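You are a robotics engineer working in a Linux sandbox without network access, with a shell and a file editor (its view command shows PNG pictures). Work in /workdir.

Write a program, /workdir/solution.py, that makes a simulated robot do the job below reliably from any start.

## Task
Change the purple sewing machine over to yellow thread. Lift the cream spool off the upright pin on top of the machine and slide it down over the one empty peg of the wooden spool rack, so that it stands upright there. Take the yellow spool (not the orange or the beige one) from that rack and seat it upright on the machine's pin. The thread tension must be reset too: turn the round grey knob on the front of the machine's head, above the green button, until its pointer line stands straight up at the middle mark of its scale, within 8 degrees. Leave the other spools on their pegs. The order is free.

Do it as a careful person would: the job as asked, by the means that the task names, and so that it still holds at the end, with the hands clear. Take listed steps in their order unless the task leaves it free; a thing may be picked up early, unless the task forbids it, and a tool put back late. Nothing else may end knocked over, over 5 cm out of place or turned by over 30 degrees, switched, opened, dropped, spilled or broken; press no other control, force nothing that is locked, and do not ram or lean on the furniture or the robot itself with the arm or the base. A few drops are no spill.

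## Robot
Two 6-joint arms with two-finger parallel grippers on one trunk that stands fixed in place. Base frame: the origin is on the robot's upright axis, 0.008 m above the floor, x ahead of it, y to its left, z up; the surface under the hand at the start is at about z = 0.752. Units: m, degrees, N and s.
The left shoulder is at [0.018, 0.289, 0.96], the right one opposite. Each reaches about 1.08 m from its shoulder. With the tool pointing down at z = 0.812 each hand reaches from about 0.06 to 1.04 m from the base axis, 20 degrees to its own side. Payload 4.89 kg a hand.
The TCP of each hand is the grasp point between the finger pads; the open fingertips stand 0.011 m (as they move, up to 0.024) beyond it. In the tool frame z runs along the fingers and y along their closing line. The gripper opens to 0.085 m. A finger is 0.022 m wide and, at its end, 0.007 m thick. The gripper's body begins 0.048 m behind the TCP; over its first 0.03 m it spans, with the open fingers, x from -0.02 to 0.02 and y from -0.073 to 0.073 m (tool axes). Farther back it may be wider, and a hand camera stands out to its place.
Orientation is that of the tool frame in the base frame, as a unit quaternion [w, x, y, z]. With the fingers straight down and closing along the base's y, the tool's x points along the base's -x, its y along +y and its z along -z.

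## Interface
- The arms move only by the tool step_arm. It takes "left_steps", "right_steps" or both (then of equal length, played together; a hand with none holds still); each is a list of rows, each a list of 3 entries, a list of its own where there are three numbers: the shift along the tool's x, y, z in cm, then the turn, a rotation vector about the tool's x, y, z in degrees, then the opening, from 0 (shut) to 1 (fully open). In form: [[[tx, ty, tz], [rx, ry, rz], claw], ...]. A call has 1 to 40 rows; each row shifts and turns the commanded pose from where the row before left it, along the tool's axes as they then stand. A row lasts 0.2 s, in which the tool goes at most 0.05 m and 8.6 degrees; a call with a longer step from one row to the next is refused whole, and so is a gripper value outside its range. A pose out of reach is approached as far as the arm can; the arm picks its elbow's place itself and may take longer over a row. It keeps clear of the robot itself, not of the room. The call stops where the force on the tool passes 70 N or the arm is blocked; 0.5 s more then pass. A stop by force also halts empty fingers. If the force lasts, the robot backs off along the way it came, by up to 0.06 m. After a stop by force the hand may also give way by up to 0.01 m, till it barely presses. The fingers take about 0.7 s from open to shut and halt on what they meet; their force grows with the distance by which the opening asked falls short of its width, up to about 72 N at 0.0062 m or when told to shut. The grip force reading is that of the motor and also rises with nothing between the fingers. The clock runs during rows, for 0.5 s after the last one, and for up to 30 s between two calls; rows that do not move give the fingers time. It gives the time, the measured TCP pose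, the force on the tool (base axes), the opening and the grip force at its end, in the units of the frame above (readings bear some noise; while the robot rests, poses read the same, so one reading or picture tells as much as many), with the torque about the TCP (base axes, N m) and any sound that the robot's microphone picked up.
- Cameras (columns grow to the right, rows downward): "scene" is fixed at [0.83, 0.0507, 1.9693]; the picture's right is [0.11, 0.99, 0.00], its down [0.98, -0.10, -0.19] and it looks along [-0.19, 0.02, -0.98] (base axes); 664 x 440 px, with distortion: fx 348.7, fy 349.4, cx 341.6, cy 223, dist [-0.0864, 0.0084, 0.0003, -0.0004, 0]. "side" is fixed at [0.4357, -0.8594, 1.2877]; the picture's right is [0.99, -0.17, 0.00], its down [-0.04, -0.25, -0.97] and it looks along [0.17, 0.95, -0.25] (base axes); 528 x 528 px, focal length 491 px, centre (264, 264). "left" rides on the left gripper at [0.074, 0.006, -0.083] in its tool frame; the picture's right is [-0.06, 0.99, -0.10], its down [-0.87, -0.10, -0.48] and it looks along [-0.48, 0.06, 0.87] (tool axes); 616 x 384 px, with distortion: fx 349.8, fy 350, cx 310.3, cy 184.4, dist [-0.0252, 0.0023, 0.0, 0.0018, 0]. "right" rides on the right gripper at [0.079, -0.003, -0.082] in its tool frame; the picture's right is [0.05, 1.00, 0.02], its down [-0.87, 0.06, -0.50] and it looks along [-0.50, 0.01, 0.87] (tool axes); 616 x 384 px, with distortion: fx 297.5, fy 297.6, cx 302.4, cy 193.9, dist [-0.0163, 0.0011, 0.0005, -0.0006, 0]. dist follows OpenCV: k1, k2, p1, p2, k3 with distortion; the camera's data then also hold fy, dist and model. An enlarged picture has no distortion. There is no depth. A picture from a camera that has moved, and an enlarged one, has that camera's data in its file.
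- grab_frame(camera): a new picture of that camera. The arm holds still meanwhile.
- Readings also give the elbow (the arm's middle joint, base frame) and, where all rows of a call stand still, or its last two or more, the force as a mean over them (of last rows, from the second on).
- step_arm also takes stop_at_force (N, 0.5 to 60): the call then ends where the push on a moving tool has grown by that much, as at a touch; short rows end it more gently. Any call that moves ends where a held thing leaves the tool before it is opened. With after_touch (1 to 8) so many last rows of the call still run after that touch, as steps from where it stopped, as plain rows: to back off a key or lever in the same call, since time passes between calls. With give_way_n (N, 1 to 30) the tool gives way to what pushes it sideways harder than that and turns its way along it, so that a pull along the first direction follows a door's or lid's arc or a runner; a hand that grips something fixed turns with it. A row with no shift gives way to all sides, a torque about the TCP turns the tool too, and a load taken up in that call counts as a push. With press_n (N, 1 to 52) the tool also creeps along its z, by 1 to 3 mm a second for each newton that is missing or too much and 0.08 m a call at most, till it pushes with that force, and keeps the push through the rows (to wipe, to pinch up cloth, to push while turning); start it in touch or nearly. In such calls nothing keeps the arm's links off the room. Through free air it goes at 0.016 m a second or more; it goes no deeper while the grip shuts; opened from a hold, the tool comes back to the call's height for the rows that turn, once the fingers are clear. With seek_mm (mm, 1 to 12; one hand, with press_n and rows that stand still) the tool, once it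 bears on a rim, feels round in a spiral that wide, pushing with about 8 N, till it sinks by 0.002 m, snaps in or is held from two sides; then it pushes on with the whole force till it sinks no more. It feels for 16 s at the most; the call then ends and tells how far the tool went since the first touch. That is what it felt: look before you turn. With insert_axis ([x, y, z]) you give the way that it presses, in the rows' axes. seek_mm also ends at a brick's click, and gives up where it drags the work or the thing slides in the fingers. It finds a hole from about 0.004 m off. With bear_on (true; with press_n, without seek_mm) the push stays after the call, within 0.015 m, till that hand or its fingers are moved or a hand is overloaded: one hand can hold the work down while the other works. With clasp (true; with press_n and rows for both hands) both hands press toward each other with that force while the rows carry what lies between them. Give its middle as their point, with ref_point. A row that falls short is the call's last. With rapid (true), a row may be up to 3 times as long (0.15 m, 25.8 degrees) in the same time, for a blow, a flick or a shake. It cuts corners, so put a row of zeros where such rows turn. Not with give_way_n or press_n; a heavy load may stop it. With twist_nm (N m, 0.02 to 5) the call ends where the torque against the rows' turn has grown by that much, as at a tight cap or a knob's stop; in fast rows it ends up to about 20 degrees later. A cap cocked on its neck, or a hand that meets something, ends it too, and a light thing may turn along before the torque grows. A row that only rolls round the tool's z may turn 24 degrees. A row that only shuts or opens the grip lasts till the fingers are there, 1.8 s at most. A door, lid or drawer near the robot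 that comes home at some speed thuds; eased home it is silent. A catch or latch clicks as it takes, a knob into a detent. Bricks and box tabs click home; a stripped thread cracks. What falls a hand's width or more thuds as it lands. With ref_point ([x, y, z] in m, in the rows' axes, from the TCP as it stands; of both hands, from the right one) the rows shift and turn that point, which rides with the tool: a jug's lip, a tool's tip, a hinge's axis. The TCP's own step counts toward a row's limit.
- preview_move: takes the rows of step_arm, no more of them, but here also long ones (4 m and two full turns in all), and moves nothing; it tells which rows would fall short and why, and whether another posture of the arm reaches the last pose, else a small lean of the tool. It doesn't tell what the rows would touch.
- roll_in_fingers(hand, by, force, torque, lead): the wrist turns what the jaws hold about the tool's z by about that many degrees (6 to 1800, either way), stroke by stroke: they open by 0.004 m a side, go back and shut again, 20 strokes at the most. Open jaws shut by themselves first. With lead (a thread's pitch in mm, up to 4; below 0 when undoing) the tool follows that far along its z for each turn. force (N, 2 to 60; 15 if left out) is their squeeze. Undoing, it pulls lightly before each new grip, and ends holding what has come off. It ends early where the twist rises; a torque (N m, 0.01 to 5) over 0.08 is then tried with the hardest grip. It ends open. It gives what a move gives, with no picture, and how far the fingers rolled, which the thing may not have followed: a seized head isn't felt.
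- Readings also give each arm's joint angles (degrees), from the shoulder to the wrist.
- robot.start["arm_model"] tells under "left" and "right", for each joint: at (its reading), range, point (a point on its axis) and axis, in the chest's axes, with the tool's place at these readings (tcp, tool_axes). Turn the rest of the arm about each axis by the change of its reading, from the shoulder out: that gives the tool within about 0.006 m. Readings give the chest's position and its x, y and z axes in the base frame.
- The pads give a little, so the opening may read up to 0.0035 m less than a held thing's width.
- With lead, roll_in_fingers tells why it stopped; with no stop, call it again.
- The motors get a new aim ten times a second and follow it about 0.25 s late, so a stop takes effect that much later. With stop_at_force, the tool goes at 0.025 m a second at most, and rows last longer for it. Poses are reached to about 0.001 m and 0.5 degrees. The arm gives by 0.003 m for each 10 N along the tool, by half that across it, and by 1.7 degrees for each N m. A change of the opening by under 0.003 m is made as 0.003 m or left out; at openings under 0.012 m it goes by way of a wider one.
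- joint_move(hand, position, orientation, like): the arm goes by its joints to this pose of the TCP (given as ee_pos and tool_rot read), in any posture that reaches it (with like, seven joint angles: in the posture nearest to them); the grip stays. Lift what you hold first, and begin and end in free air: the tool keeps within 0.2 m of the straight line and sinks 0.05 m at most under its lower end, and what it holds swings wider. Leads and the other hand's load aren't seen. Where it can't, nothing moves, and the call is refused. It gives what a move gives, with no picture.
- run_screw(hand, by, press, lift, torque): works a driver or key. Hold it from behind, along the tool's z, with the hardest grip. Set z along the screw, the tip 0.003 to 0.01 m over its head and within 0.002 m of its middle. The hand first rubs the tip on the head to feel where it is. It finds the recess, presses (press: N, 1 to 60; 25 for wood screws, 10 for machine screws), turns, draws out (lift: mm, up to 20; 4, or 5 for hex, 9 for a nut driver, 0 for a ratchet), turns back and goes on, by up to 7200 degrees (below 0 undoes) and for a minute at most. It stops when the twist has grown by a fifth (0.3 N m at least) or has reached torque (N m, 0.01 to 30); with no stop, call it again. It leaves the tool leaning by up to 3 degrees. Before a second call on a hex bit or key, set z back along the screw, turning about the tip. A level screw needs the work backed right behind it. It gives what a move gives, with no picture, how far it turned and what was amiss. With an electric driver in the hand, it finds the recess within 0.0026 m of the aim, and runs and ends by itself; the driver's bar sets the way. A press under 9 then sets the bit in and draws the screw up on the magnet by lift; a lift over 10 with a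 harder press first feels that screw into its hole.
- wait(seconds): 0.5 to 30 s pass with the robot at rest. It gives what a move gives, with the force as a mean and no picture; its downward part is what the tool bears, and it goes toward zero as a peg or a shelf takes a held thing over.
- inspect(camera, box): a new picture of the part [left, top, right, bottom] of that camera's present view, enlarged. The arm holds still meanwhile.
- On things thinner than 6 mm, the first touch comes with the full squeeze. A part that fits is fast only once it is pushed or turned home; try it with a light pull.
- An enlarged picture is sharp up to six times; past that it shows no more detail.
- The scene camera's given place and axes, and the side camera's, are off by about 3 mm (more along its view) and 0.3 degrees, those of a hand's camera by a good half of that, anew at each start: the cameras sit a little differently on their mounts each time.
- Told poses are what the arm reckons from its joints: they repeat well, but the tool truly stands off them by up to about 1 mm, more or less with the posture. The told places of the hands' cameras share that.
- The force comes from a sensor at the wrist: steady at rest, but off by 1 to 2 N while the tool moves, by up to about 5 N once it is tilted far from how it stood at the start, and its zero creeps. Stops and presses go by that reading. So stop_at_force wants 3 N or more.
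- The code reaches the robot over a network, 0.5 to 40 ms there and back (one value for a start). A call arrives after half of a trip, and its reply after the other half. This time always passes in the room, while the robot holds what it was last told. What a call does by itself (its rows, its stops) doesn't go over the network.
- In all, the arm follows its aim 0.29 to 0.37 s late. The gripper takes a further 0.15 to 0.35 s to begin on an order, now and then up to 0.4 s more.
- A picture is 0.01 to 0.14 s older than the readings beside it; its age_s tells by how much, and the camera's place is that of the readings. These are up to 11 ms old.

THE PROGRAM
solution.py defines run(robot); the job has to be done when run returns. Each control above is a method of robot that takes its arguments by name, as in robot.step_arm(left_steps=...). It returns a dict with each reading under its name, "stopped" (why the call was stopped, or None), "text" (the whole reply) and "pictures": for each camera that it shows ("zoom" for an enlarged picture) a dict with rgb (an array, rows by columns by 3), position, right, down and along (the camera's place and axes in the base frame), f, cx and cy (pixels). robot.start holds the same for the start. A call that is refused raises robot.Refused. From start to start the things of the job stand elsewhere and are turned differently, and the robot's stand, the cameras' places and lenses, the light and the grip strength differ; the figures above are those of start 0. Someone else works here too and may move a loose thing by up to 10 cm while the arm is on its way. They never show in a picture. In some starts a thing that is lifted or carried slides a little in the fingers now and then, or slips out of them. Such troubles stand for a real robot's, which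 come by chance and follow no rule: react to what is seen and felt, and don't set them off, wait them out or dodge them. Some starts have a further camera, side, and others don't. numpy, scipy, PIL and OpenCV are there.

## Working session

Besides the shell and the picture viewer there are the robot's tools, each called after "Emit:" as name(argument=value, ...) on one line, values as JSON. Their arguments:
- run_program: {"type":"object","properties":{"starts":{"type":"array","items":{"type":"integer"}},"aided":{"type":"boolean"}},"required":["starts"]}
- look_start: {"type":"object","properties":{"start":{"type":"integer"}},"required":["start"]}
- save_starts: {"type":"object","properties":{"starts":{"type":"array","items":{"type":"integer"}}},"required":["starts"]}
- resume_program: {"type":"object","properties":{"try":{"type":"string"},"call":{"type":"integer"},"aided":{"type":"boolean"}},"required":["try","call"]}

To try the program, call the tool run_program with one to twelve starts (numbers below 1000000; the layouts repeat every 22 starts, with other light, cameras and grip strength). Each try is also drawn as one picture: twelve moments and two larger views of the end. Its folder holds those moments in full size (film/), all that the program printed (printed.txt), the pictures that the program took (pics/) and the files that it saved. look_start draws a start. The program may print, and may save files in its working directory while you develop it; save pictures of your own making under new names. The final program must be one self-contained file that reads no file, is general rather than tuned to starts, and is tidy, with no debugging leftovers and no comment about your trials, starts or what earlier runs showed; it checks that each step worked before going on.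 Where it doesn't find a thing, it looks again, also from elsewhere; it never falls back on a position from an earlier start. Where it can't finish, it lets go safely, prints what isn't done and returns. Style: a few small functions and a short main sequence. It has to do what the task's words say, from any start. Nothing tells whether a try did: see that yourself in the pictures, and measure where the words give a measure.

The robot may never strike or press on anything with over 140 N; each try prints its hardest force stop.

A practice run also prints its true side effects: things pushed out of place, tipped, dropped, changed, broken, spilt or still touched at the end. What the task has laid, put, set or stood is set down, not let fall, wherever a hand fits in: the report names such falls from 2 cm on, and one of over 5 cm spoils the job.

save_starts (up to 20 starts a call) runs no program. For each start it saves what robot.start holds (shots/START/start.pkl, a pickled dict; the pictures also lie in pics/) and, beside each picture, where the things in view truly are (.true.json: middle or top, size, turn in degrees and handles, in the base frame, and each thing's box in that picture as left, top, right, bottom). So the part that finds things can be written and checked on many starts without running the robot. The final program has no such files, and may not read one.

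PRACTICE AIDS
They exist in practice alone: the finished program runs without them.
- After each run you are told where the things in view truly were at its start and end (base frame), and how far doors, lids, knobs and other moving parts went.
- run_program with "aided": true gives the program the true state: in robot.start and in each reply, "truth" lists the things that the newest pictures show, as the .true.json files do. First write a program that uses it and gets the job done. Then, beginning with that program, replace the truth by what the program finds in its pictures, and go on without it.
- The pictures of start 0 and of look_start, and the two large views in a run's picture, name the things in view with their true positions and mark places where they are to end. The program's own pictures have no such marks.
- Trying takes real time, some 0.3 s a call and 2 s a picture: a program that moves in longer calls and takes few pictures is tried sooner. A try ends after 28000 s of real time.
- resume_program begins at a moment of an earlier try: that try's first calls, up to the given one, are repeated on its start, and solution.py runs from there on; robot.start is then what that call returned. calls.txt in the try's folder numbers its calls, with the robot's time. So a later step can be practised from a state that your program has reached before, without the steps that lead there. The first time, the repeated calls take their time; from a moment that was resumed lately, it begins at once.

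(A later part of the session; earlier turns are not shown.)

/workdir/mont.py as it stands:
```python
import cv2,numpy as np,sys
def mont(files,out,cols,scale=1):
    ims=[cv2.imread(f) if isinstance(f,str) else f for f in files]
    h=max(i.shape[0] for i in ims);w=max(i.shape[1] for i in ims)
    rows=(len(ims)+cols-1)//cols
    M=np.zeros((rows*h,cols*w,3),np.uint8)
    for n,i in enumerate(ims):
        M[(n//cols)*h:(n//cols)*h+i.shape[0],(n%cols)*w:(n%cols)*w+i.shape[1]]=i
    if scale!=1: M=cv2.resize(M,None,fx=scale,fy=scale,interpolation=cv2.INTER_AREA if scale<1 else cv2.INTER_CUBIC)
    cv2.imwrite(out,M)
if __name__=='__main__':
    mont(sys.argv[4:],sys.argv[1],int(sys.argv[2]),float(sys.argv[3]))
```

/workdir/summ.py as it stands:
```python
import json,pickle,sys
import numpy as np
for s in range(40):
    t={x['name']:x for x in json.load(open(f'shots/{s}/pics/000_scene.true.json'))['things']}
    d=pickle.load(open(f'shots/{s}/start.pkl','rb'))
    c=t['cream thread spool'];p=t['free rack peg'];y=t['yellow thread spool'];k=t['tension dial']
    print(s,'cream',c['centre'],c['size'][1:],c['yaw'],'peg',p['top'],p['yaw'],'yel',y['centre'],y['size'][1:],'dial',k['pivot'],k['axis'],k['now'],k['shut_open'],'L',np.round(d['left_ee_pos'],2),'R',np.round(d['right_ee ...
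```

View /workdir/my/scene_a.png

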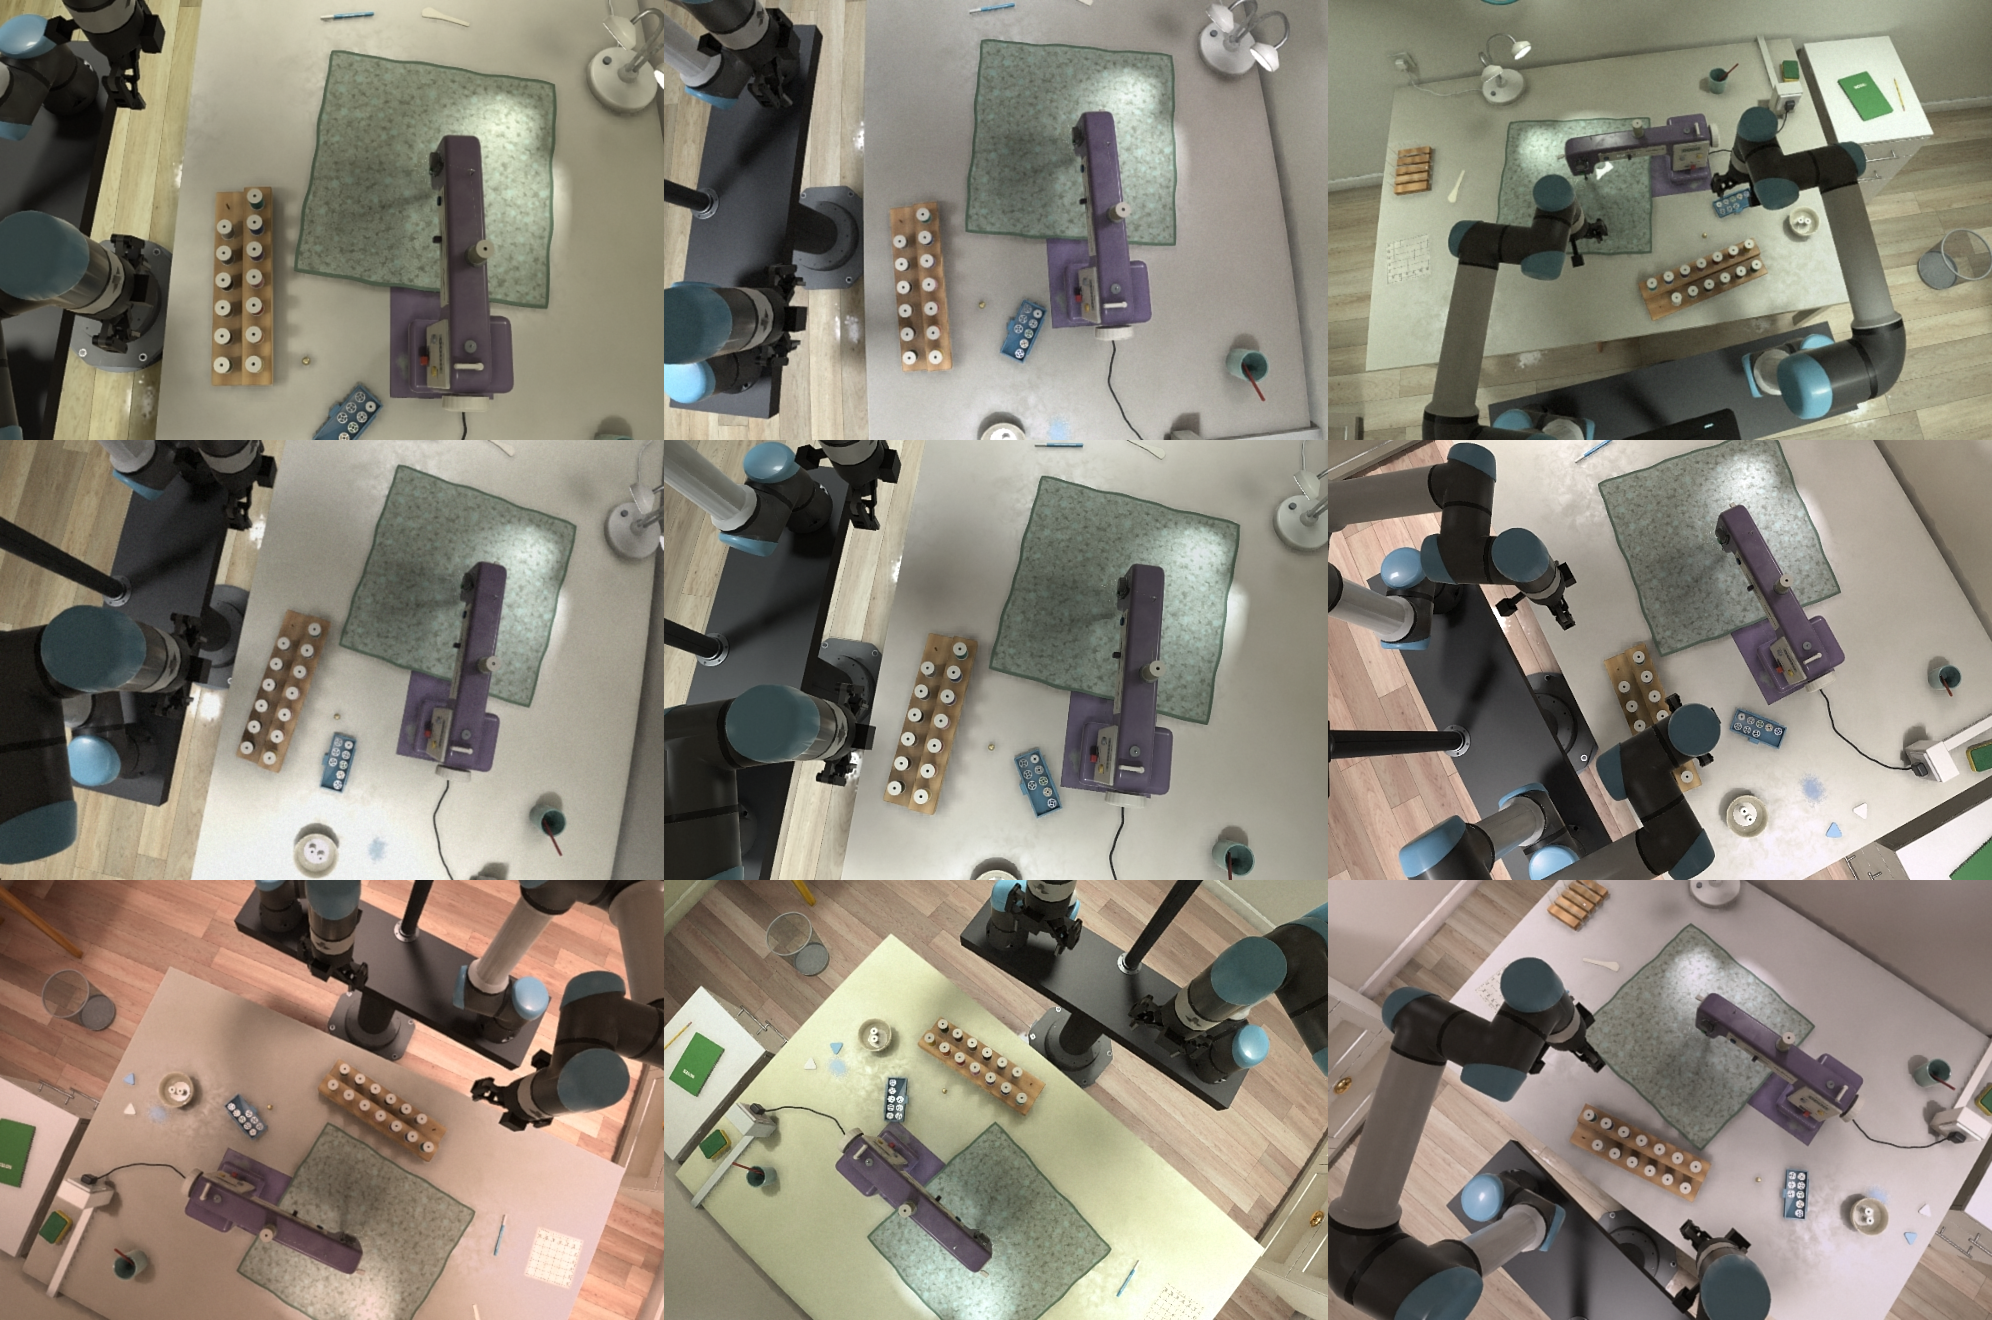

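View /workdir/my/side_a.png

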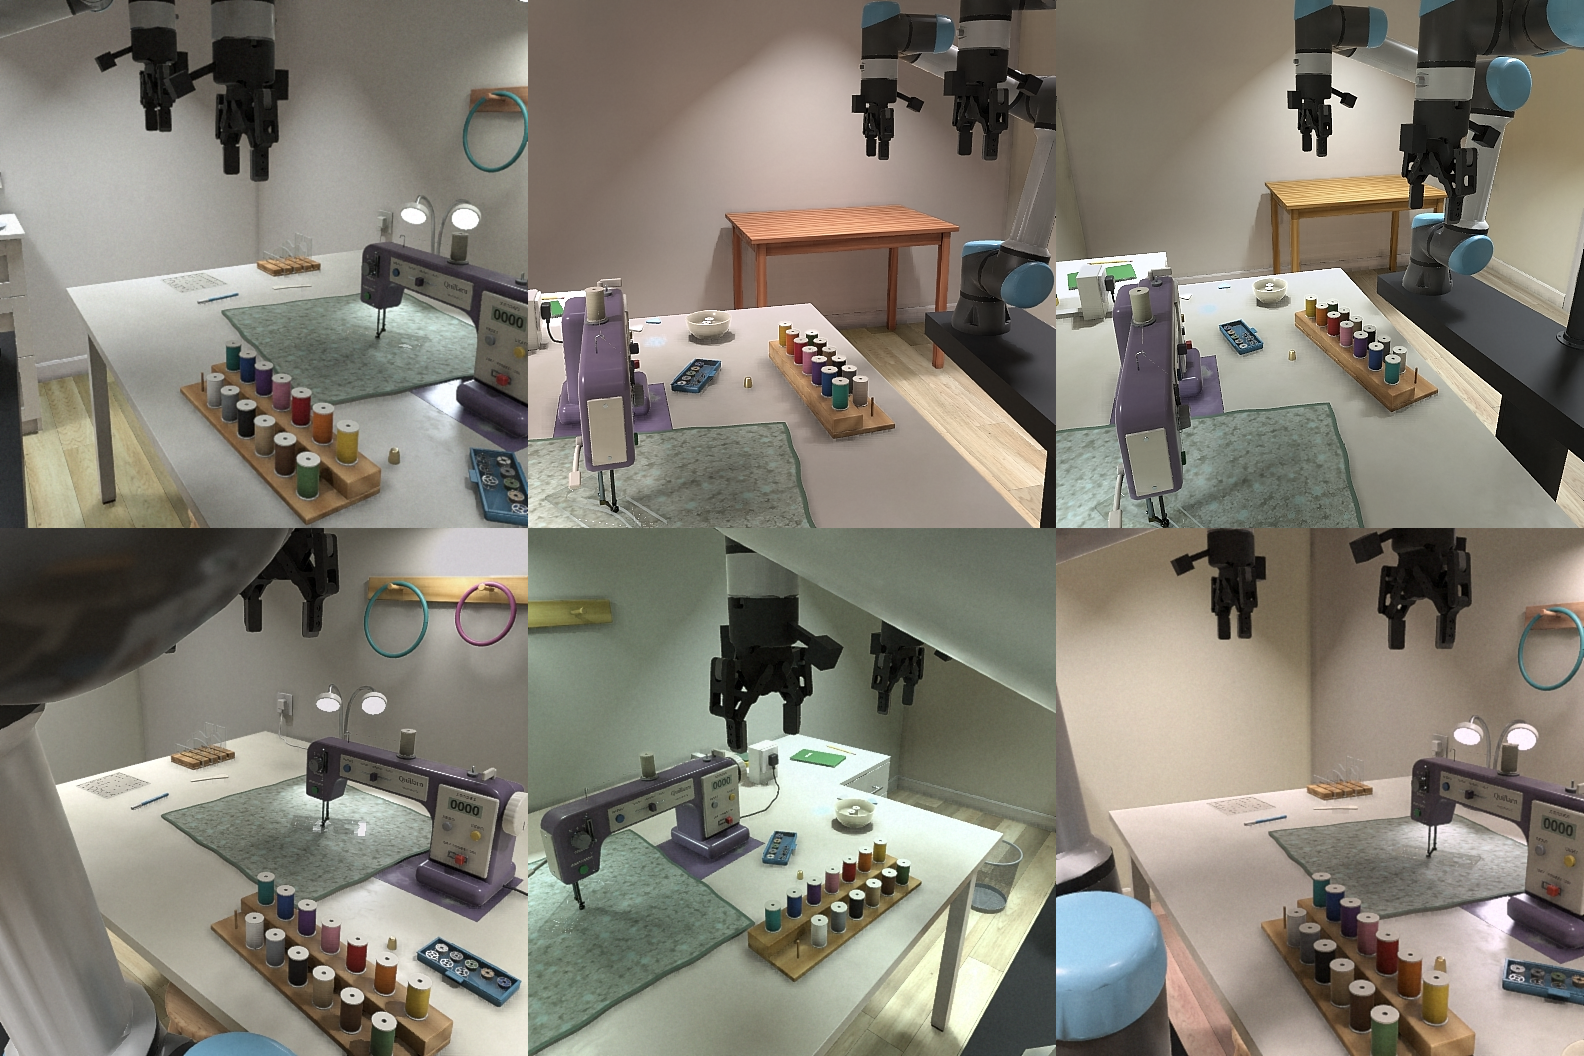

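```bash
cd /workdir; cat > kin.py <<'E'
import numpy as np, pickle, json
from scipy.spatial.transform import Rotation as Rot
from scipy.optimize import least_squares
d=pickle.load(open('shots/0/start.pkl','rb'))
AM=d['arm_model'];CH=np.array(d['chest position'])
def fk(hand,q,pts=False):
    m=AM[hand];R=np.eye(3);t=np.zeros(3);P=[]
    for a,p,q0,qi in zip(m['axis'],m['point'],m['at'],q):
        P.append(R@p+t+CH)
        r=Rot.from_rotvec(np.array(a)*np.radians(qi-q0)).as_matrix()
        t=t+R@(p-r@p);R=R@r
    out=R@m['tcp']+t+CH,R@np.array(m['tool_axes']).T
    return (*out,np.array(P)) if pts else out
def ik(hand,p,R,seed):
    m=AM[hand];idx=[0,1,3,4,5,6];rg=np.array(m['range'])[idx]
    def f(x):
        q=np.zeros(7);q[idx]=x
        a,b=fk(hand,q)
        return np.r_[a-p,0.3*Rot.from_matrix(b@R.T).as_rotvec()]
    s=least_squares(f,np.clip(np.array(seed,float)[idx],rg[:,0]+1,rg[:,1]-1),bounds=(rg[:,0],rg[:,1]),max_nfev=60)
    q=np.zeros(7);q[idx]=s.x
    return q,np.linalg.norm(s.fun)
def ori(az,pitch,camup):
    az,pitch=np.radians([az,pitch])
    z=np.array([np.cos(az)*np.cos(pitch),np.sin(az)*np.cos(pitch),-np.sin(pitch)])
    y=np.array([-np.sin(az),np.cos(az),0])*(-1 if camup else 1)
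    return np.c_[np.cross(y,z),y,z]
def allik(hand,p,R):
    out=[]
    for q4 in (0,90,180,250):
      for q5 in (90,-90):
        for q6 in (-120,0,120):
            q,e=ik(hand,p,R,[10,30,0,70,q4,q5,q6])
            if e<1e-4 and not any(np.abs(q-o).max()<2 for o in out): out.append(q)
    return out
if __name__=='__main__':
    np.set_printoptions(precision=2,suppress=True,linewidth=200)
    for name,p in (('pinfar',[0.994,0.03,1.11]),('pinnear',[0.84,-0.08,1.04]),('peg',[0.33,0.1,0.805]),('peg2',[0.33,0.39,0.805])):
      for pitch in (0,20,35,50):
        for cu in (0,1):
            az=np.degrees(np.arctan2(p[1]-0.29,p[0]-0.03))
            for q in allik('left',np.array(p),ori(az,pitch,cu)):
                print(name,pitch,cu,round(az),q.round(0),fk('left',q,1)[2][3:6].round(2).tolist())
E
time python3 kin.py
```

```text
pinfar 0 0 -15 [ 15.  66.   0.  42. 198.  90.  -0.] [[0.43, 0.31, 1.13], [0.79, 0.22, 1.01], [0.76, 0.09, 1.01]]
pinfar 0 1 -15 [ 15.  61.   0.  23.  -6. -90.  -0.] [[0.42, 0.32, 1.17], [0.79, 0.22, 1.21], [0.76, 0.09, 1.21]]
pinfar 20 0 -15 [ 15.  58.   0.  45. 173.  90.  -0.] [[0.41, 0.32, 1.19], [0.77, 0.22, 1.1], [0.74, 0.1, 1.1]]
pinfar 35 0 -15 [ 15.  57.   0.  37. 149.  90.  -0.] [[0.4, 0.32, 1.19], [0.78, 0.22, 1.17], [0.75, 0.1, 1.17]]
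pinnear 0 0 -25 [ 24.  59.   0.  69. 218.  90.  -0.] [[0.39, 0.26, 1.18], [0.67, 0.14, 0.94], [0.62, 0.02, 0.94]]
pinnear 0 1 -25 [ 24.  45.   0.  63.  18. -90.  -0.] [[0.33, 0.29, 1.26], [0.67, 0.14, 1.14], [0.62, 0.02, 1.14]]
pinnear 20 0 -25 [ 24.  49.   0.  73. 192.  90.  -0.] [[0.35, 0.28, 1.24], [0.65, 0.14, 1.03], [0.6, 0.03, 1.03]]
pinnear 20 1 -25 [ 24.  51.   0.  40. -19. -90.  -0.] [[0.36, 0.28, 1.23], [0.72, 0.12, 1.22], [0.66, 0.0, 1.22]]
pinnear 35 0 -25 [ 24.  46.   0.  69. 169.  90.  -0.] [[0.33, 0.29, 1.26], [0.66, 0.14, 1.1], [0.61, 0.03, 1.1]]
pinnear 50 0 -25 [ 24.  46.   0.  58. 144.  90.  -0.] [[0.33, 0.29, 1.26], [0.68, 0.13, 1.16], [0.63, 0.02, 1.16]]
peg 0 0 -32 [ 29.  87.   0. 138. -46.  87.  -0.] [[0.43, 0.21, 0.99], [0.19, 0.34, 0.7], [0.13, 0.23, 0.71]]
peg 0 1 -32 [ 29.  43.   0. 158. 111. -87.  -0.] [[0.31, 0.27, 1.27], [0.19, 0.34, 0.91], [0.13, 0.23, 0.9]]
peg 20 1 -32 [ 30.  17.   0. 152.  59. -87.  -1.] [[0.16, 0.35, 1.37], [0.23, 0.32, 0.98], [0.17, 0.2, 0.98]]
peg 35 0 -32 [ 30.  58.   0. 156. 269.  88.  -1.] [[0.37, 0.23, 1.18], [0.18, 0.34, 0.86], [0.11, 0.23, 0.86]]
peg 35 1 -32 [ 30.  11.   0. 143.  29. -88.  -1.] [[0.13, 0.37, 1.38], [0.28, 0.29, 1.03], [0.21, 0.18, 1.03]]
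peg 50 0 -32 [ 30.  34.   0. 157. 231.  89.  -1.] [[0.26, 0.29, 1.31], [0.2, 0.33, 0.93], [0.13, 0.22, 0.93]]
peg 50 1 -32 [ 30.  12.   0. 133.   5. -89.  -1.] [[0.13, 0.37, 1.38], [0.33, 0.25, 1.05], [0.26, 0.14, 1.05]]
peg2 50 0 18 [-34. -12.   0. 157.   4. -80. 168.] [[-0.01, 0.37, 1.38], [0.18, 0.49, 1.05], [0.25, 0.38, 1.05]]
peg2 50 1 18 [-34. -12.   0. 157.   4. -80. -12.] [[-0.01, 0.37, 1.38], [0.18, 0.49, 1.05], [0.25, 0.38, 1.05]]
real	0m16.863s
user	0m16.598s
sys	0m0.153s
```

Emit:
save_starts(starts=[1000,5001,20002,77003,123456,234567,345678,456789,567890,678901,789012,890123,901234,999999,500,750,100,200,300,400])

```text
shots/1000: start.pkl, pics/000_scene.true.json, pics/000_right.true.json, pics/000_left.true.json, pics/000_side.true.json
shots/5001: start.pkl, pics/000_scene.true.json, pics/000_right.true.json, pics/000_left.true.json, pics/000_side.true.json
shots/20002: start.pkl, pics/000_scene.true.json, pics/000_right.true.json, pics/000_left.true.json, pics/000_side.true.json
shots/77003: start.pkl, pics/000_scene.true.json, pics/000_right.true.json, pics/000_left.true.json, pics/000_side.true.json
shots/123456: start.pkl, pics/000_scene.true.json, pics/000_right.true.json, pics/000_left.true.json, pics/000_side.true.json
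shots/234567: start.pkl, pics/000_scene.true.json, pics/000_right.true.json, pics/000_left.true.json, pics/000_side.true.json
shots/345678: start.pkl, pics/000_scene.true.json, pics/000_right.true.json, pics/000_left.true.json, pics/000_side.true.json
shots/456789: start.pkl, pics/000_scene.true.json, pics/000_right.true.json, pics/000_left.true.json, pics/000_side.true.json
shots/567890: start.pkl, pics/000_scene.true.json, pics/000_right.true.json, pics/000_left.true.json, pics/000_side.true.json
shots/678901: start.pkl, pics/000_scene.true.json, pics/000_right.true.json, pics/000_left.true.json, pics/000_side.true.json
shots/789012: start.pkl, pics/000_scene.true.json, pics/000_right.true.json, pics/000_left.true.json, pics/000_side.true.json
shots/890123: start.pkl, pics/000_scene.true.json, pics/000_right.true.json, pics/000_left.true.json, pics/000_side.true.json
shots/901234: start.pkl, pics/000_scene.true.json, pics/000_right.true.json, pics/000_left.true.json, pics/000_side.true.json
shots/999999: start.pkl, pics/000_scene.true.json, pics/000_right.true.json, pics/000_left.true.json, pics/000_side.true.json
shots/500: start.pkl, pics/000_scene.true.json, pics/000_right.true.json, pics/000_left.true.json, pics/000_side.true.json
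shots/750: start.pkl, pics/000_scene.true.json, pics/000_right.true.json, pics/000_left.true.json, pics/000_side.true.json
shots/100: start.pkl, pics/000_scene.true.json, pics/000_right.true.json, pics/000_left.true.json, pics/000_side.true.json
shots/200: start.pkl, pics/000_scene.true.json, pics/000_right.true.json, pics/000_left.true.json, pics/000_side.true.json
shots/300: start.pkl, pics/000_scene.true.json, pics/000_right.true.json, pics/000_left.true.json, pics/000_side.true.json
shots/400: start.pkl, pics/000_scene.true.json, pics/000_right.true.json, pics/000_left.true.json, pics/000_side.true.json
```

```bash
cd /workdir; sed -i 's/for s in range(40):/for s in map(int,sys.argv[1:]):/' summ.py; python3 summ.py 1000 5001 20002 77003 123456 234567 345678 456789 567890 678901 789012 890123 901234 999999 500 750 100 200 300 400
python3 - <<'E'
import pickle,glob,numpy as np
from scipy.spatial.transform import Rotation as Rot
np.set_printoptions(precision=3,suppress=True,linewidth=200)
for f in sorted(glob.glob('shots/*/start.pkl'))[:30]:
    d=pickle.load(open(f,'rb'))
    o=[f.split('/')[1]]
    for h in ('left','right'):
        c=d['pictures'][h];R=Rot.from_quat(d[h+'_tool_rot'],scalar_first=True).as_matrix()
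        o+=[R.T@(c['position']-d[h+'_ee_pos']),R.T@c['along'],c['f'],c['rgb'].shape[:2]]
    c=d['pictures']['scene'];o+=[c['position'],c['f'],c['rgb'].shape[:2]]
    print(*o)
E
python3 mont.py my/right_a.png 3 1 shots/{1000,5001,20002,77003,123456,234567,345678,456789,567890,678901,789012,890123}/pics/000_right.png
```

```text
1000 cream [0.874, 0.141, 1.025] [0.032, 0.055] -84.0 peg [0.343, 0.145, 0.764] -72.0 yel [0.514, -0.166, 0.821] [0.032, 0.055] dial [0.799, 0.341, 0.94] [0.99, 0.11, 0.0] -38.0 [-40.0, 40.0] L [0.39 0.27 1.28] R [ 0.38 -0.08  1.24] 4
5001 cream [0.964, 0.088, 1.038] [0.032, 0.055] -86.0 peg [0.487, 0.39, 0.776] -95.0 yel [0.525, 0.037, 0.834] [0.032, 0.055] dial [0.898, 0.29, 0.953] [1.0, 0.07, 0.0] -38.0 [-40.0, 40.0] L [0.46 0.32 1.26] R [ 0.53 -0.6   1.28] 4
20002 cream [0.888, -0.035, 1.032] [0.032, 0.055] -90.0 peg [0.416, 0.001, 0.771] -98.0 yel [0.437, -0.353, 0.828] [0.032, 0.055] dial [0.835, 0.172, 0.947] [1.0, 0.0, 0.0] -38.0 [-40.0, 40.0] L [0.46 0.11 1.22] R [ 0.42 -0.23  1.26] 4
77003 cream [0.876, -0.09, 1.027] [0.032, 0.055] -95.0 peg [0.343, -0.036, 0.765] -81.0 yel [0.463, -0.369, 0.823] [0.032, 0.055] dial [0.842, 0.121, 0.942] [1.0, -0.09, 0.0] -38.0 [-40.0, 40.0] L [0.38 0.08 1.3 ] R [ 0.34 -0.18  1.33] 4
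123456 cream [0.867, 0.043, 1.038] [0.032, 0.055] -84.0 peg [0.373, 0.012, 0.776] -80.0 yel [0.498, -0.32, 0.834] [0.032, 0.055] dial [0.796, 0.244, 0.952] [1.0, 0.1, 0.0] -38.0 [-40.0, 40.0] L [0.37 0.12 1.3 ] R [ 0.44 -0.16  1.22] 4
234567 cream [0.876, -0.09, 1.027] [0.032, 0.055] -95.0 peg [0.343, -0.036, 0.765] -81.0 yel [0.463, -0.369, 0.823] [0.032, 0.055] dial [0.842, 0.121, 0.942] [1.0, -0.09, 0.0] -38.0 [-40.0, 40.0] L [0.38 0.07 1.29] R [ 0.34 -0.19  1.32] 4
345678 cream [0.867, 0.043, 1.038] [0.032, 0.055] -84.0 peg [0.373, 0.012, 0.776] -80.0 yel [0.498, -0.32, 0.834] [0.032, 0.055] dial [0.796, 0.244, 0.952] [1.0, 0.1, 0.0] -38.0 [-40.0, 40.0] L [0.37 0.11 1.32] R [ 0.54 -0.3   1.22] 4
456789 cream [0.876, -0.09, 1.027] [0.032, 0.055] -95.0 peg [0.343, -0.036, 0.765] -81.0 yel [0.463, -0.369, 0.823] [0.032, 0.055] dial [0.842, 0.121, 0.942] [1.0, -0.09, 0.0] -38.0 [-40.0, 40.0] L [0.45 0.15 1.24] R [ 0.38 -0.28  1.29] 4
567890 cream [0.888, -0.035, 1.032] [0.032, 0.055] -90.0 peg [0.416, 0.001, 0.771] -98.0 yel [0.437, -0.353, 0.828] [0.032, 0.055] dial [0.835, 0.172, 0.947] [1.0, 0.0, 0.0] -38.0 [-40.0, 40.0] L [0.37 0.11 1.26] R [ 0.34 -0.19  1.33] 4
678901 cream [0.876, -0.09, 1.027] [0.032, 0.055] -95.0 peg [0.343, -0.036, 0.765] -81.0 yel [0.463, -0.369, 0.823] [0.032, 0.055] dial [0.842, 0.121, 0.942] [1.0, -0.09, 0.0] -38.0 [-40.0, 40.0] L [0.38 0.06 1.27] R [ 0.49 -0.38  1.23] 4
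789012 cream [0.888, -0.035, 1.032] [0.032, 0.055] -90.0 peg [0.416, 0.001, 0.771] -98.0 yel [0.437, -0.353, 0.828] [0.032, 0.055] dial [0.835, 0.172, 0.947] [1.0, 0.0, 0.0] -38.0 [-40.0, 40.0] L [0.38 0.08 1.28] R [ 0.35 -0.16  1.28] 4
890123 cream [0.876, -0.09, 1.027] [0.032, 0.055] -95.0 peg [0.343, -0.036, 0.765] -81.0 yel [0.463, -0.369, 0.823] [0.032, 0.055] dial [0.842, 0.121, 0.942] [1.0, -0.09, 0.0] -38.0 [-40.0, 40.0] L [0.46 0.1  1.21] R [ 0.33 -0.2   1.32] 4
901234 cream [0.888, -0.035, 1.032] [0.032, 0.055] -90.0 peg [0.416, 0.001, 0.771] -98.0 yel [0.437, -0.353, 0.828] [0.032, 0.055] dial [0.835, 0.172, 0.947] [1.0, 0.0, 0.0] -38.0 [-40.0, 40.0] L [0.38 0.08 1.26] R [ 0.4  -0.26  1.29] 4
999999 cream [1.003, 0.155, 1.036] [0.032, 0.055] -85.0 peg [0.425, 0.303, 0.774] -86.0 yel [0.518, -0.039, 0.832] [0.032, 0.055] dial [0.933, 0.357, 0.95] [1.0, 0.09, 0.0] -38.0 [-40.0, 40.0] L [0.32 0.22 1.31] R [ 0.39 -0.03  1.25] 4
500 cream [0.852, 0.044, 1.024] [0.032, 0.055] -89.0 peg [0.374, 0.034, 0.762] -91.0 yel [0.435, -0.315, 0.82] [0.032, 0.055] dial [0.798, 0.25, 0.938] [1.0, 0.01, 0.0] -38.0 [-40.0, 40.0] L [0.45 0.14 1.24] R [ 0.42 -0.22  1.28] 4
750 cream [0.977, -0.012, 1.037] [0.032, 0.055] -84.0 peg [0.471, -0.02, 0.776] -81.0 yel [0.591, -0.353, 0.833] [0.032, 0.055] dial [0.905, 0.189, 0.952] [0.99, 0.1, 0.0] -38.0 [-40.0, 40.0] L [0.38 0.08 1.27] R [ 0.35 -0.17  1.32] 4
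100 cream [0.838, -0.079, 1.029] [0.032, 0.055] -95.0 peg [0.368, 0.109, 0.767] -96.0 yel [0.398, -0.244, 0.825] [0.032, 0.055] dial [0.806, 0.132, 0.943] [1.0, -0.09, 0.0] -38.0 [-40.0, 40.0] L [0.44 0.17 1.25] R [ 0.36 -0.14  1.28] 4
200 cream [0.977, -0.012, 1.037] [0.032, 0.055] -84.0 peg [0.471, -0.02, 0.776] -81.0 yel [0.591, -0.353, 0.833] [0.032, 0.055] dial [0.905, 0.189, 0.952] [0.99, 0.1, 0.0] -38.0 [-40.0, 40.0] L [0.46 0.12 1.22] R [ 0.41 -0.24  1.28] 4
300 cream [0.867, 0.043, 1.038] [0.032, 0.055] -84.0 peg [0.373, 0.012, 0.776] -80.0 yel [0.498, -0.32, 0.834] [0.032, 0.055] dial [0.796, 0.244, 0.952] [1.0, 0.1, 0.0] -38.0 [-40.0, 40.0] L [0.36 0.15 1.29] R [ 0.34 -0.19  1.33] 4
400 cream [0.888, -0.035, 1.032] [0.032, 0.055] -90.0 peg [0.416, 0.001, 0.771] -98.0 yel [0.437, -0.353, 0.828] [0.032, 0.055] dial [0.835, 0.172, 0.947] [1.0, 0.0, 0.0] -38.0 [-40.0, 40.0] L [0.37 0.11 1.28] R [ 0.41 -0.23  1.27] 4
0 [ 0.073  0.007 -0.083] [-0.483  0.061  0.874] 349.8 (384, 616) [ 0.079 -0.004 -0.082] [-0.496  0.01   0.868] 297.5 (384, 616) [0.83  0.051 1.969] 348.7 (440, 664)
1 [ 0.084 -0.004 -0.087] [-0.497  0.069  0.865] 303.2 (384, 616) [ 0.075  0.001 -0.083] [-0.458  0.059  0.887] 384.9 (384, 616) [ 0.713 -0.195  1.939] 541.1 (440, 664)
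10 [ 0.081 -0.004 -0.082] [-0.355  0.008  0.935] 335.6 (384, 616) [ 0.077 -0.006 -0.083] [-0.412 -0.033  0.911] 288.5 (384, 616) [0.773 0.118 1.943] 371.3 (440, 664)
100 [ 0.082  0.002 -0.084] [-0.484  0.018  0.875] 380.6 (384, 616) [ 0.084 -0.003 -0.086] [-0.385  0.067  0.921] 292.1 (384, 616) [ 0.682 -0.202  1.936] 438.5 (440, 664)
1000 [ 0.076 -0.002 -0.085] [-0.484  0.005  0.875] 309.3 (384, 616) [ 0.082 -0.001 -0.082] [-0.463  0.042  0.885] 335.6 (384, 616) [ 0.631 -0.212  1.935] 485.0 (440, 664)
11 [ 0.079 -0.003 -0.083] [-0.471 -0.044  0.881] 384.2 (384, 616) [ 0.081  0.003 -0.085] [-0.407 -0.007  0.914] 346.0 (384, 616) [0.426 0.035 1.984] 418.6 (440, 664)
12 [ 0.076 -0.    -0.083] [-0.452 -0.064  0.89 ] 348.2 (384, 616) [ 0.077 -0.003 -0.08 ] [-0.472  0.061  0.879] 350.9 (384, 616) [0.434 0.018 1.967] 361.8 (440, 664)
123456 [ 0.073  0.006 -0.081] [-0.466  0.026  0.884] 349.8 (384, 616) [ 0.075  0.001 -0.081] [-0.408  0.066  0.911] 335.3 (384, 616) [0.708 0.13  1.948] 468.0 (440, 664)
13 [ 0.078  0.005 -0.085] [-0.385  0.026  0.922] 311.0 (384, 616) [ 0.077 -0.    -0.085] [-0.496 -0.015  0.868] 307.6 (384, 616) [0.734 0.039 1.964] 325.1 (440, 664)
14 [ 0.078  0.001 -0.086] [-0.401 -0.013  0.916] 308.5 (384, 616) [ 0.075  0.002 -0.084] [-0.413 -0.053  0.909] 312.8 (384, 616) [ 0.615 -0.109  1.979] 482.7 (440, 664)
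15 [ 0.084 -0.004 -0.087] [-0.382 -0.008  0.924] 326.2 (384, 616) [ 0.078  0.003 -0.084] [-0.377 -0.065  0.924] 309.1 (384, 616) [0.622 0.092 2.004] 425.2 (440, 664)
16 [ 0.081  0.004 -0.087] [-0.476 -0.022  0.879] 297.4 (384, 616) [ 0.079 -0.005 -0.082] [-0.387 -0.052  0.921] 340.9 (384, 616) [0.457 0.131 1.953] 410.0 (440, 664)
17 [ 0.077 -0.001 -0.084] [-0.465  0.054  0.884] 339.3 (384, 616) [ 0.081 -0.007 -0.082] [-0.387  0.013  0.922] 362.8 (384, 616) [ 0.6   -0.248  1.965] 390.1 (440, 664)
18 [ 0.077 -0.002 -0.087] [-0.477  0.063  0.876] 358.5 (384, 616) [ 0.078 -0.005 -0.085] [-0.447 -0.017  0.894] 306.1 (384, 616) [ 0.686 -0.031  1.959] 440.4 (440, 664)
19 [ 0.079  0.005 -0.081] [-0.427  0.058  0.902] 357.8 (384, 616) [ 0.082  0.003 -0.087] [-0.404 -0.057  0.913] 358.8 (384, 616) [ 0.594 -0.151  1.987] 377.8 (440, 664)
2 [ 0.081  0.005 -0.087] [-0.377 -0.051  0.925] 343.1 (384, 616) [ 0.076 -0.003 -0.086] [-0.49   0.014  0.872] 360.2 (384, 616) [ 0.702 -0.186  1.977] 458.3 (440, 664)
20 [ 0.076  0.002 -0.084] [-0.444 -0.055  0.894] 338.0 (384, 616) [ 0.078  0.002 -0.085] [-0.46   0.04   0.887] 349.1 (384, 616) [ 0.524 -0.138  1.988] 395.5 (440, 664)
200 [ 0.078 -0.002 -0.086] [-0.439 -0.045  0.897] 320.5 (384, 616) [ 0.075 -0.003 -0.084] [-0.41  -0.064  0.91 ] 371.9 (384, 616) [0.877 0.101 1.93 ] 394.9 (440, 664)
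20002 [ 0.077  0.    -0.081] [-0.503 -0.059  0.862] 330.9 (384, 616) [ 0.076  0.002 -0.081] [-0.406 -0.014  0.914] 365.8 (384, 616) [ 0.845 -0.056  1.918] 432.9 (440, 664)
21 [ 0.075 -0.003 -0.086] [-0.425 -0.071  0.902] 327.2 (384, 616) [ 0.084 -0.006 -0.086] [-0.383  0.032  0.923] 309.5 (384, 616) [ 0.548 -0.136  1.971] 498.4 (440, 664)
22 [ 0.072  0.002 -0.082] [-0.494 -0.034  0.869] 305.6 (384, 616) [ 0.082  0.001 -0.081] [-0.484 -0.009  0.875] 321.3 (384, 616) [ 0.832 -0.088  1.957] 405.3 (440, 664)
23 [ 0.079  0.003 -0.085] [-0.428  0.059  0.902] 359.8 (384, 616) [ 0.078 -0.005 -0.086] [-0.407  0.007  0.913] 346.8 (384, 616) [ 0.725 -0.331  1.895] 463.4 (440, 664)
234567 [ 0.082  0.    -0.085] [-0.444 -0.018  0.896] 362.0 (384, 616) [ 0.082 -0.006 -0.084] [-0.486  0.033  0.873] 307.6 (384, 616) [ 0.648 -0.258  1.967] 527.5 (440, 664)
24 [ 0.072 -0.005 -0.081] [-0.465 -0.057  0.883] 341.9 (384, 616) [ 0.08  -0.003 -0.081] [-0.41  -0.068  0.91 ] 280.0 (384, 616) [ 0.744 -0.128  1.977] 408.1 (440, 664)
25 [ 0.077 -0.002 -0.082] [-0.492  0.063  0.868] 330.3 (384, 616) [ 0.084 -0.006 -0.084] [-0.429 -0.034  0.903] 357.7 (384, 616) [0.803 0.093 1.914] 387.0 (440, 664)
26 [ 0.077  0.005 -0.083] [-0.37  -0.039  0.928] 298.9 (384, 616) [ 0.083  0.003 -0.087] [-0.436 -0.067  0.897] 322.5 (384, 616) [ 0.173 -0.081  1.896] 373.8 (440, 664)
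27 [ 0.074  0.002 -0.087] [-0.482 -0.025  0.876] 366.3 (384, 616) [ 0.079 -0.005 -0.083] [-0.411  0.016  0.912] 346.2 (384, 616) [0.755 0.02  1.968] 376.5 (440, 664)
28 [ 0.08   0.002 -0.082] [-0.416  0.004  0.909] 332.2 (384, 616) [ 0.084 -0.002 -0.086] [-0.475 -0.051  0.879] 336.9 (384, 616) [ 0.709 -0.424  1.896] 469.3 (440, 664)
29 [ 0.075  0.001 -0.084] [-0.48  -0.006  0.877] 307.5 (384, 616) [ 0.077 -0.007 -0.087] [-0.352 -0.011  0.936] 349.4 (384, 616) [0.725 0.112 1.974] 311.4 (440, 664)
3 [ 0.081  0.007 -0.086] [-0.463 -0.016  0.886] 319.1 (384, 616) [ 0.08  -0.001 -0.082] [-0.466  0.041  0.884] 339.3 (384, 616) [0.036 0.004 2.253] 449.4 (440, 664)
```

View /workdir/my/right_a.png

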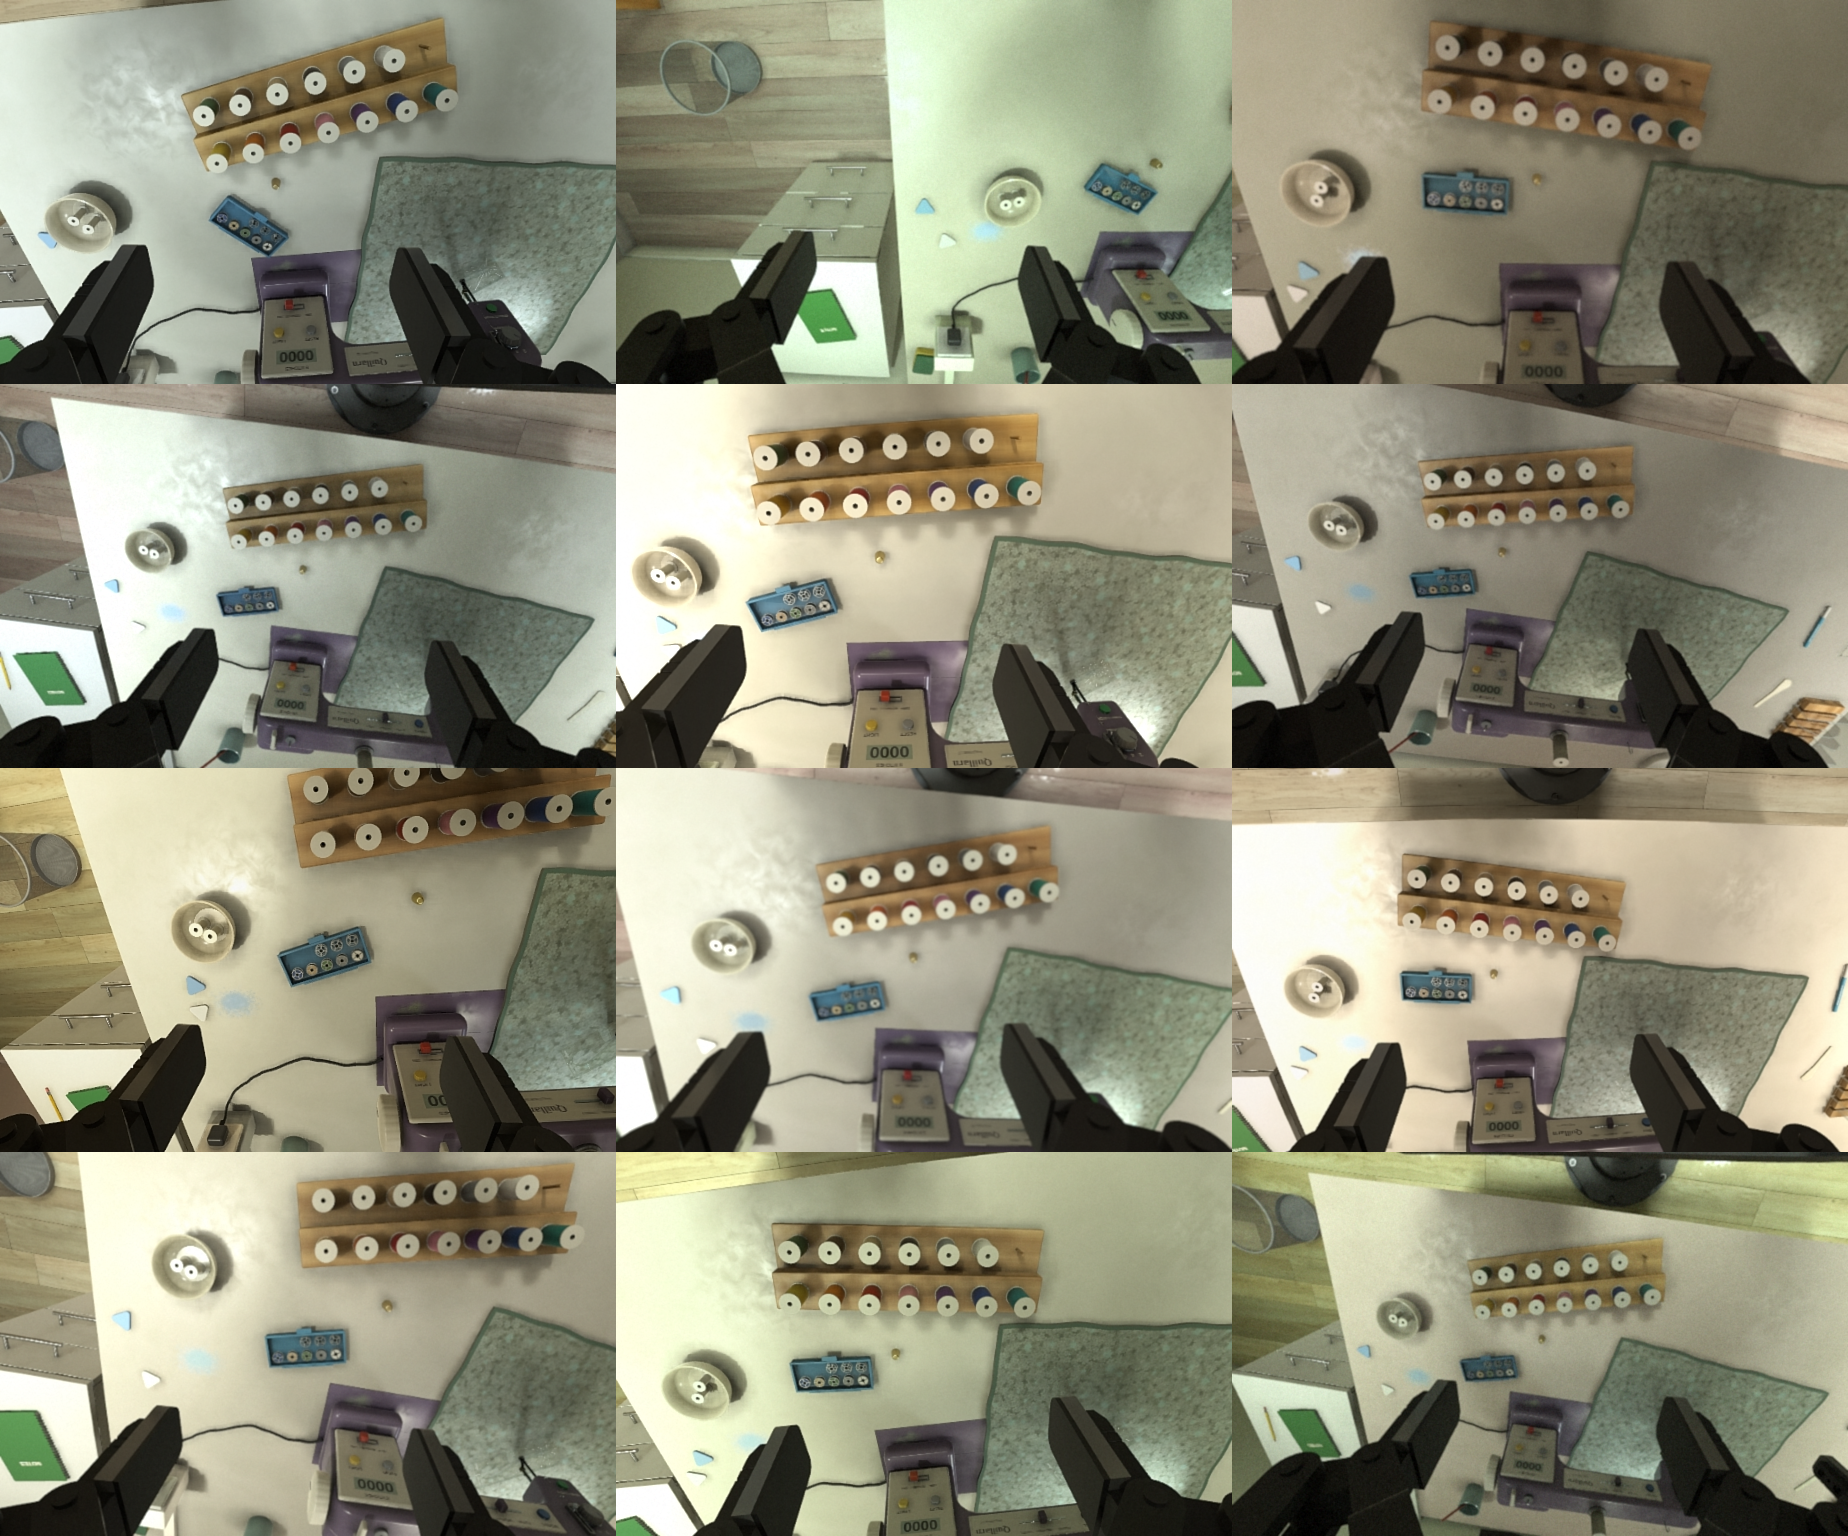

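```bash
cd /workdir; mkdir -p dev; cat > dev/base.py <<'E'
import pickle, time
import cv2
import numpy as np
from scipy.spatial.transform import Rotation as Rot
np.set_printoptions(precision=4,suppress=True,linewidth=200)
def ori(az,pitch,camup=0):
    az,pitch=np.radians([az,pitch])
    z=np.array([np.cos(az)*np.cos(pitch),np.sin(az)*np.cos(pitch),-np.sin(pitch)])
    y=np.array([-np.sin(az),np.cos(az),0])*(-1 if camup else 1)
    return np.c_[np.cross(y,z),y,z]
class Arm:
    def __init__(s,robot,side):
        s.robot,s.side,s.r,s.claw=robot,side,robot.start,1.0
        c=robot.start['pictures'].get(side) or robot.grab_frame(camera=side)['pictures'][side]
        s.cp=s.R.T@(c['position']-s.p); s.cR=s.R.T@np.c_[c['right'],c['down'],c['along']]
    @property
    def p(s): return np.array(s.r[s.side+'_ee_pos'])
    @property
    def R(s): return Rot.from_quat(s.r[s.side+'_tool_rot'],scalar_first=True).as_matrix()
    def log(s,tag):
        r=s.r;h=s.side
        print(tag,'t',r['clock'],s.p,'F',r[h+'_wrist_force'],'T',r[h+'_wrist_torque'],'gap',r[h+'_finger_gap'],r[h+'_finger_force'],'q',r[h+'_joint angles'],r['stopped'],list(r.get('pictures',{})))
    def line(s,p=None,R=None,claw=None,step=0.03,hold=0,**kw):
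        p0,R0=s.p,s.R
        p=p0 if p is None else np.array(p,float);R=R0 if R is None else R
        if claw is not None: s.claw=claw
        rv=Rot.from_matrix(R0.T@R).as_rotvec()
        n=int(max(1,np.ceil(np.linalg.norm(p-p0)/step),np.ceil(np.degrees(np.linalg.norm(rv))/7)))
        n=min(n,40-hold)
        rows=[]
        for i in range(n):
            Ri=R0@Rot.from_rotvec(rv*i/n).as_matrix()
            rows.append([(Ri.T@(p-p0)/n*100).tolist(),np.degrees(rv/n).tolist(),s.claw])
        rows+=[[[0,0,0],[0,0,0],s.claw]]*hold
        s.r=s.robot.step_arm(**{s.side+'_steps':rows},**kw)
        s.log('line err %s %.2f'%((s.p-p)*1000,np.degrees(Rot.from_matrix(s.R.T@R).magnitude())))
        return s.r
    def joint(s,p,R,like=None):
        kw={} if like is None else {'like':list(map(float,like))}
        s.r=s.robot.joint_move(hand=s.side,position=list(map(float,p)),orientation=Rot.from_matrix(R).as_quat(scalar_first=True).tolist(),**kw)
        s.log('joint')
    def pic(s,name):
        c=s.robot.grab_frame(camera=s.side)['pictures'][s.side]
        pickle.dump(c,open(name+'.pkl','wb'));return c
    def zoom(s,name,c,X,half):
        d=np.array(X)-c['position'];z=d@c['along']
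        u=c['cx']+c['f']*(d@c['right'])/z;v=c['cy']+c['f']*(d@c['down'])/z;h=half*c['f']/z
        box=[int(max(0,u-h)),int(max(0,v-h)),int(min(616,u+h)),int(min(384,v+h))]
        r=s.robot.inspect(camera=s.side,box=box);k=r['pictures']['zoom']
        print(name,box,{a:(b if a!='rgb' else b.shape) for a,b in k.items()})
        pickle.dump(k,open(name+'.pkl','wb'));return k
    def view(s,X,R,dist):
        return np.array(X)-R@s.cR[:,2]*dist-R@s.cp
def truth(r): return {t['name']:t for t in (r['truth']['things'] if isinstance(r['truth'],dict) else r['truth'])}
E
cat > dev/e1.py <<'E'
def run(robot):
    T=truth(robot.start);print(T)
    a=Arm(robot,'left')
    k=np.array(T['tension dial']['pivot']);c=np.array(T['cream thread spool']['centre']);g=np.array(T['free rack peg']['top'])
    R=ori(0,35)
    r=a.line(a.view(k+[0,-.08,0.1],R,0.4),R);print(r['text'])
    a.pic('m0')
    R=ori(0,30)
    a.line(a.view(k,R,0.17),R)
    p=a.pic('k0');a.zoom('k1',p,k,0.04);a.zoom('k2',p,k,0.07)
    R=ori(-50,35)
    a.line(a.view(k,R,0.17),R)
    p=a.pic('k3');a.zoom('k4',p,k,0.05)
    R=ori(-15,40)
    a.line(a.view(c,R,0.20),R)
    p=a.pic('c0');a.zoom('c1',p,c,0.045)
    G=c+[0,0,0.008]
    a.line(G-R[:,2]*0.05,R,claw=0.7)
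    a.line(G,R,step=0.01,hold=2)
    p=a.pic('c2')
    r=a.line(claw=0.0,hold=3);print(r['text'])
    p=a.pic('c3')
    a.line(G+[0,0,0.075],R,step=0.005)
    p=a.pic('c4');a.zoom('c5',p,c+[0,0,0.02],0.05)
    a.line(G+[-0.15,0,0.075],R)
    R=ori(-80,40)
    a.line(g+[0,0,0.25],R)
    a.line(g+[0,0,0.11],R)
    p=a.pic('g0');a.zoom('g1',p,g+[0,0,0.05],0.05)
    r=a.line(g+[0,0,0.03],R,step=0.004,stop_at_force=5);print(r['text'])
    p=a.pic('g2')
    robot.grab_frame(camera='side')
E
cat dev/base.py dev/e1.py > solution.py
```

```text
(no output)
```

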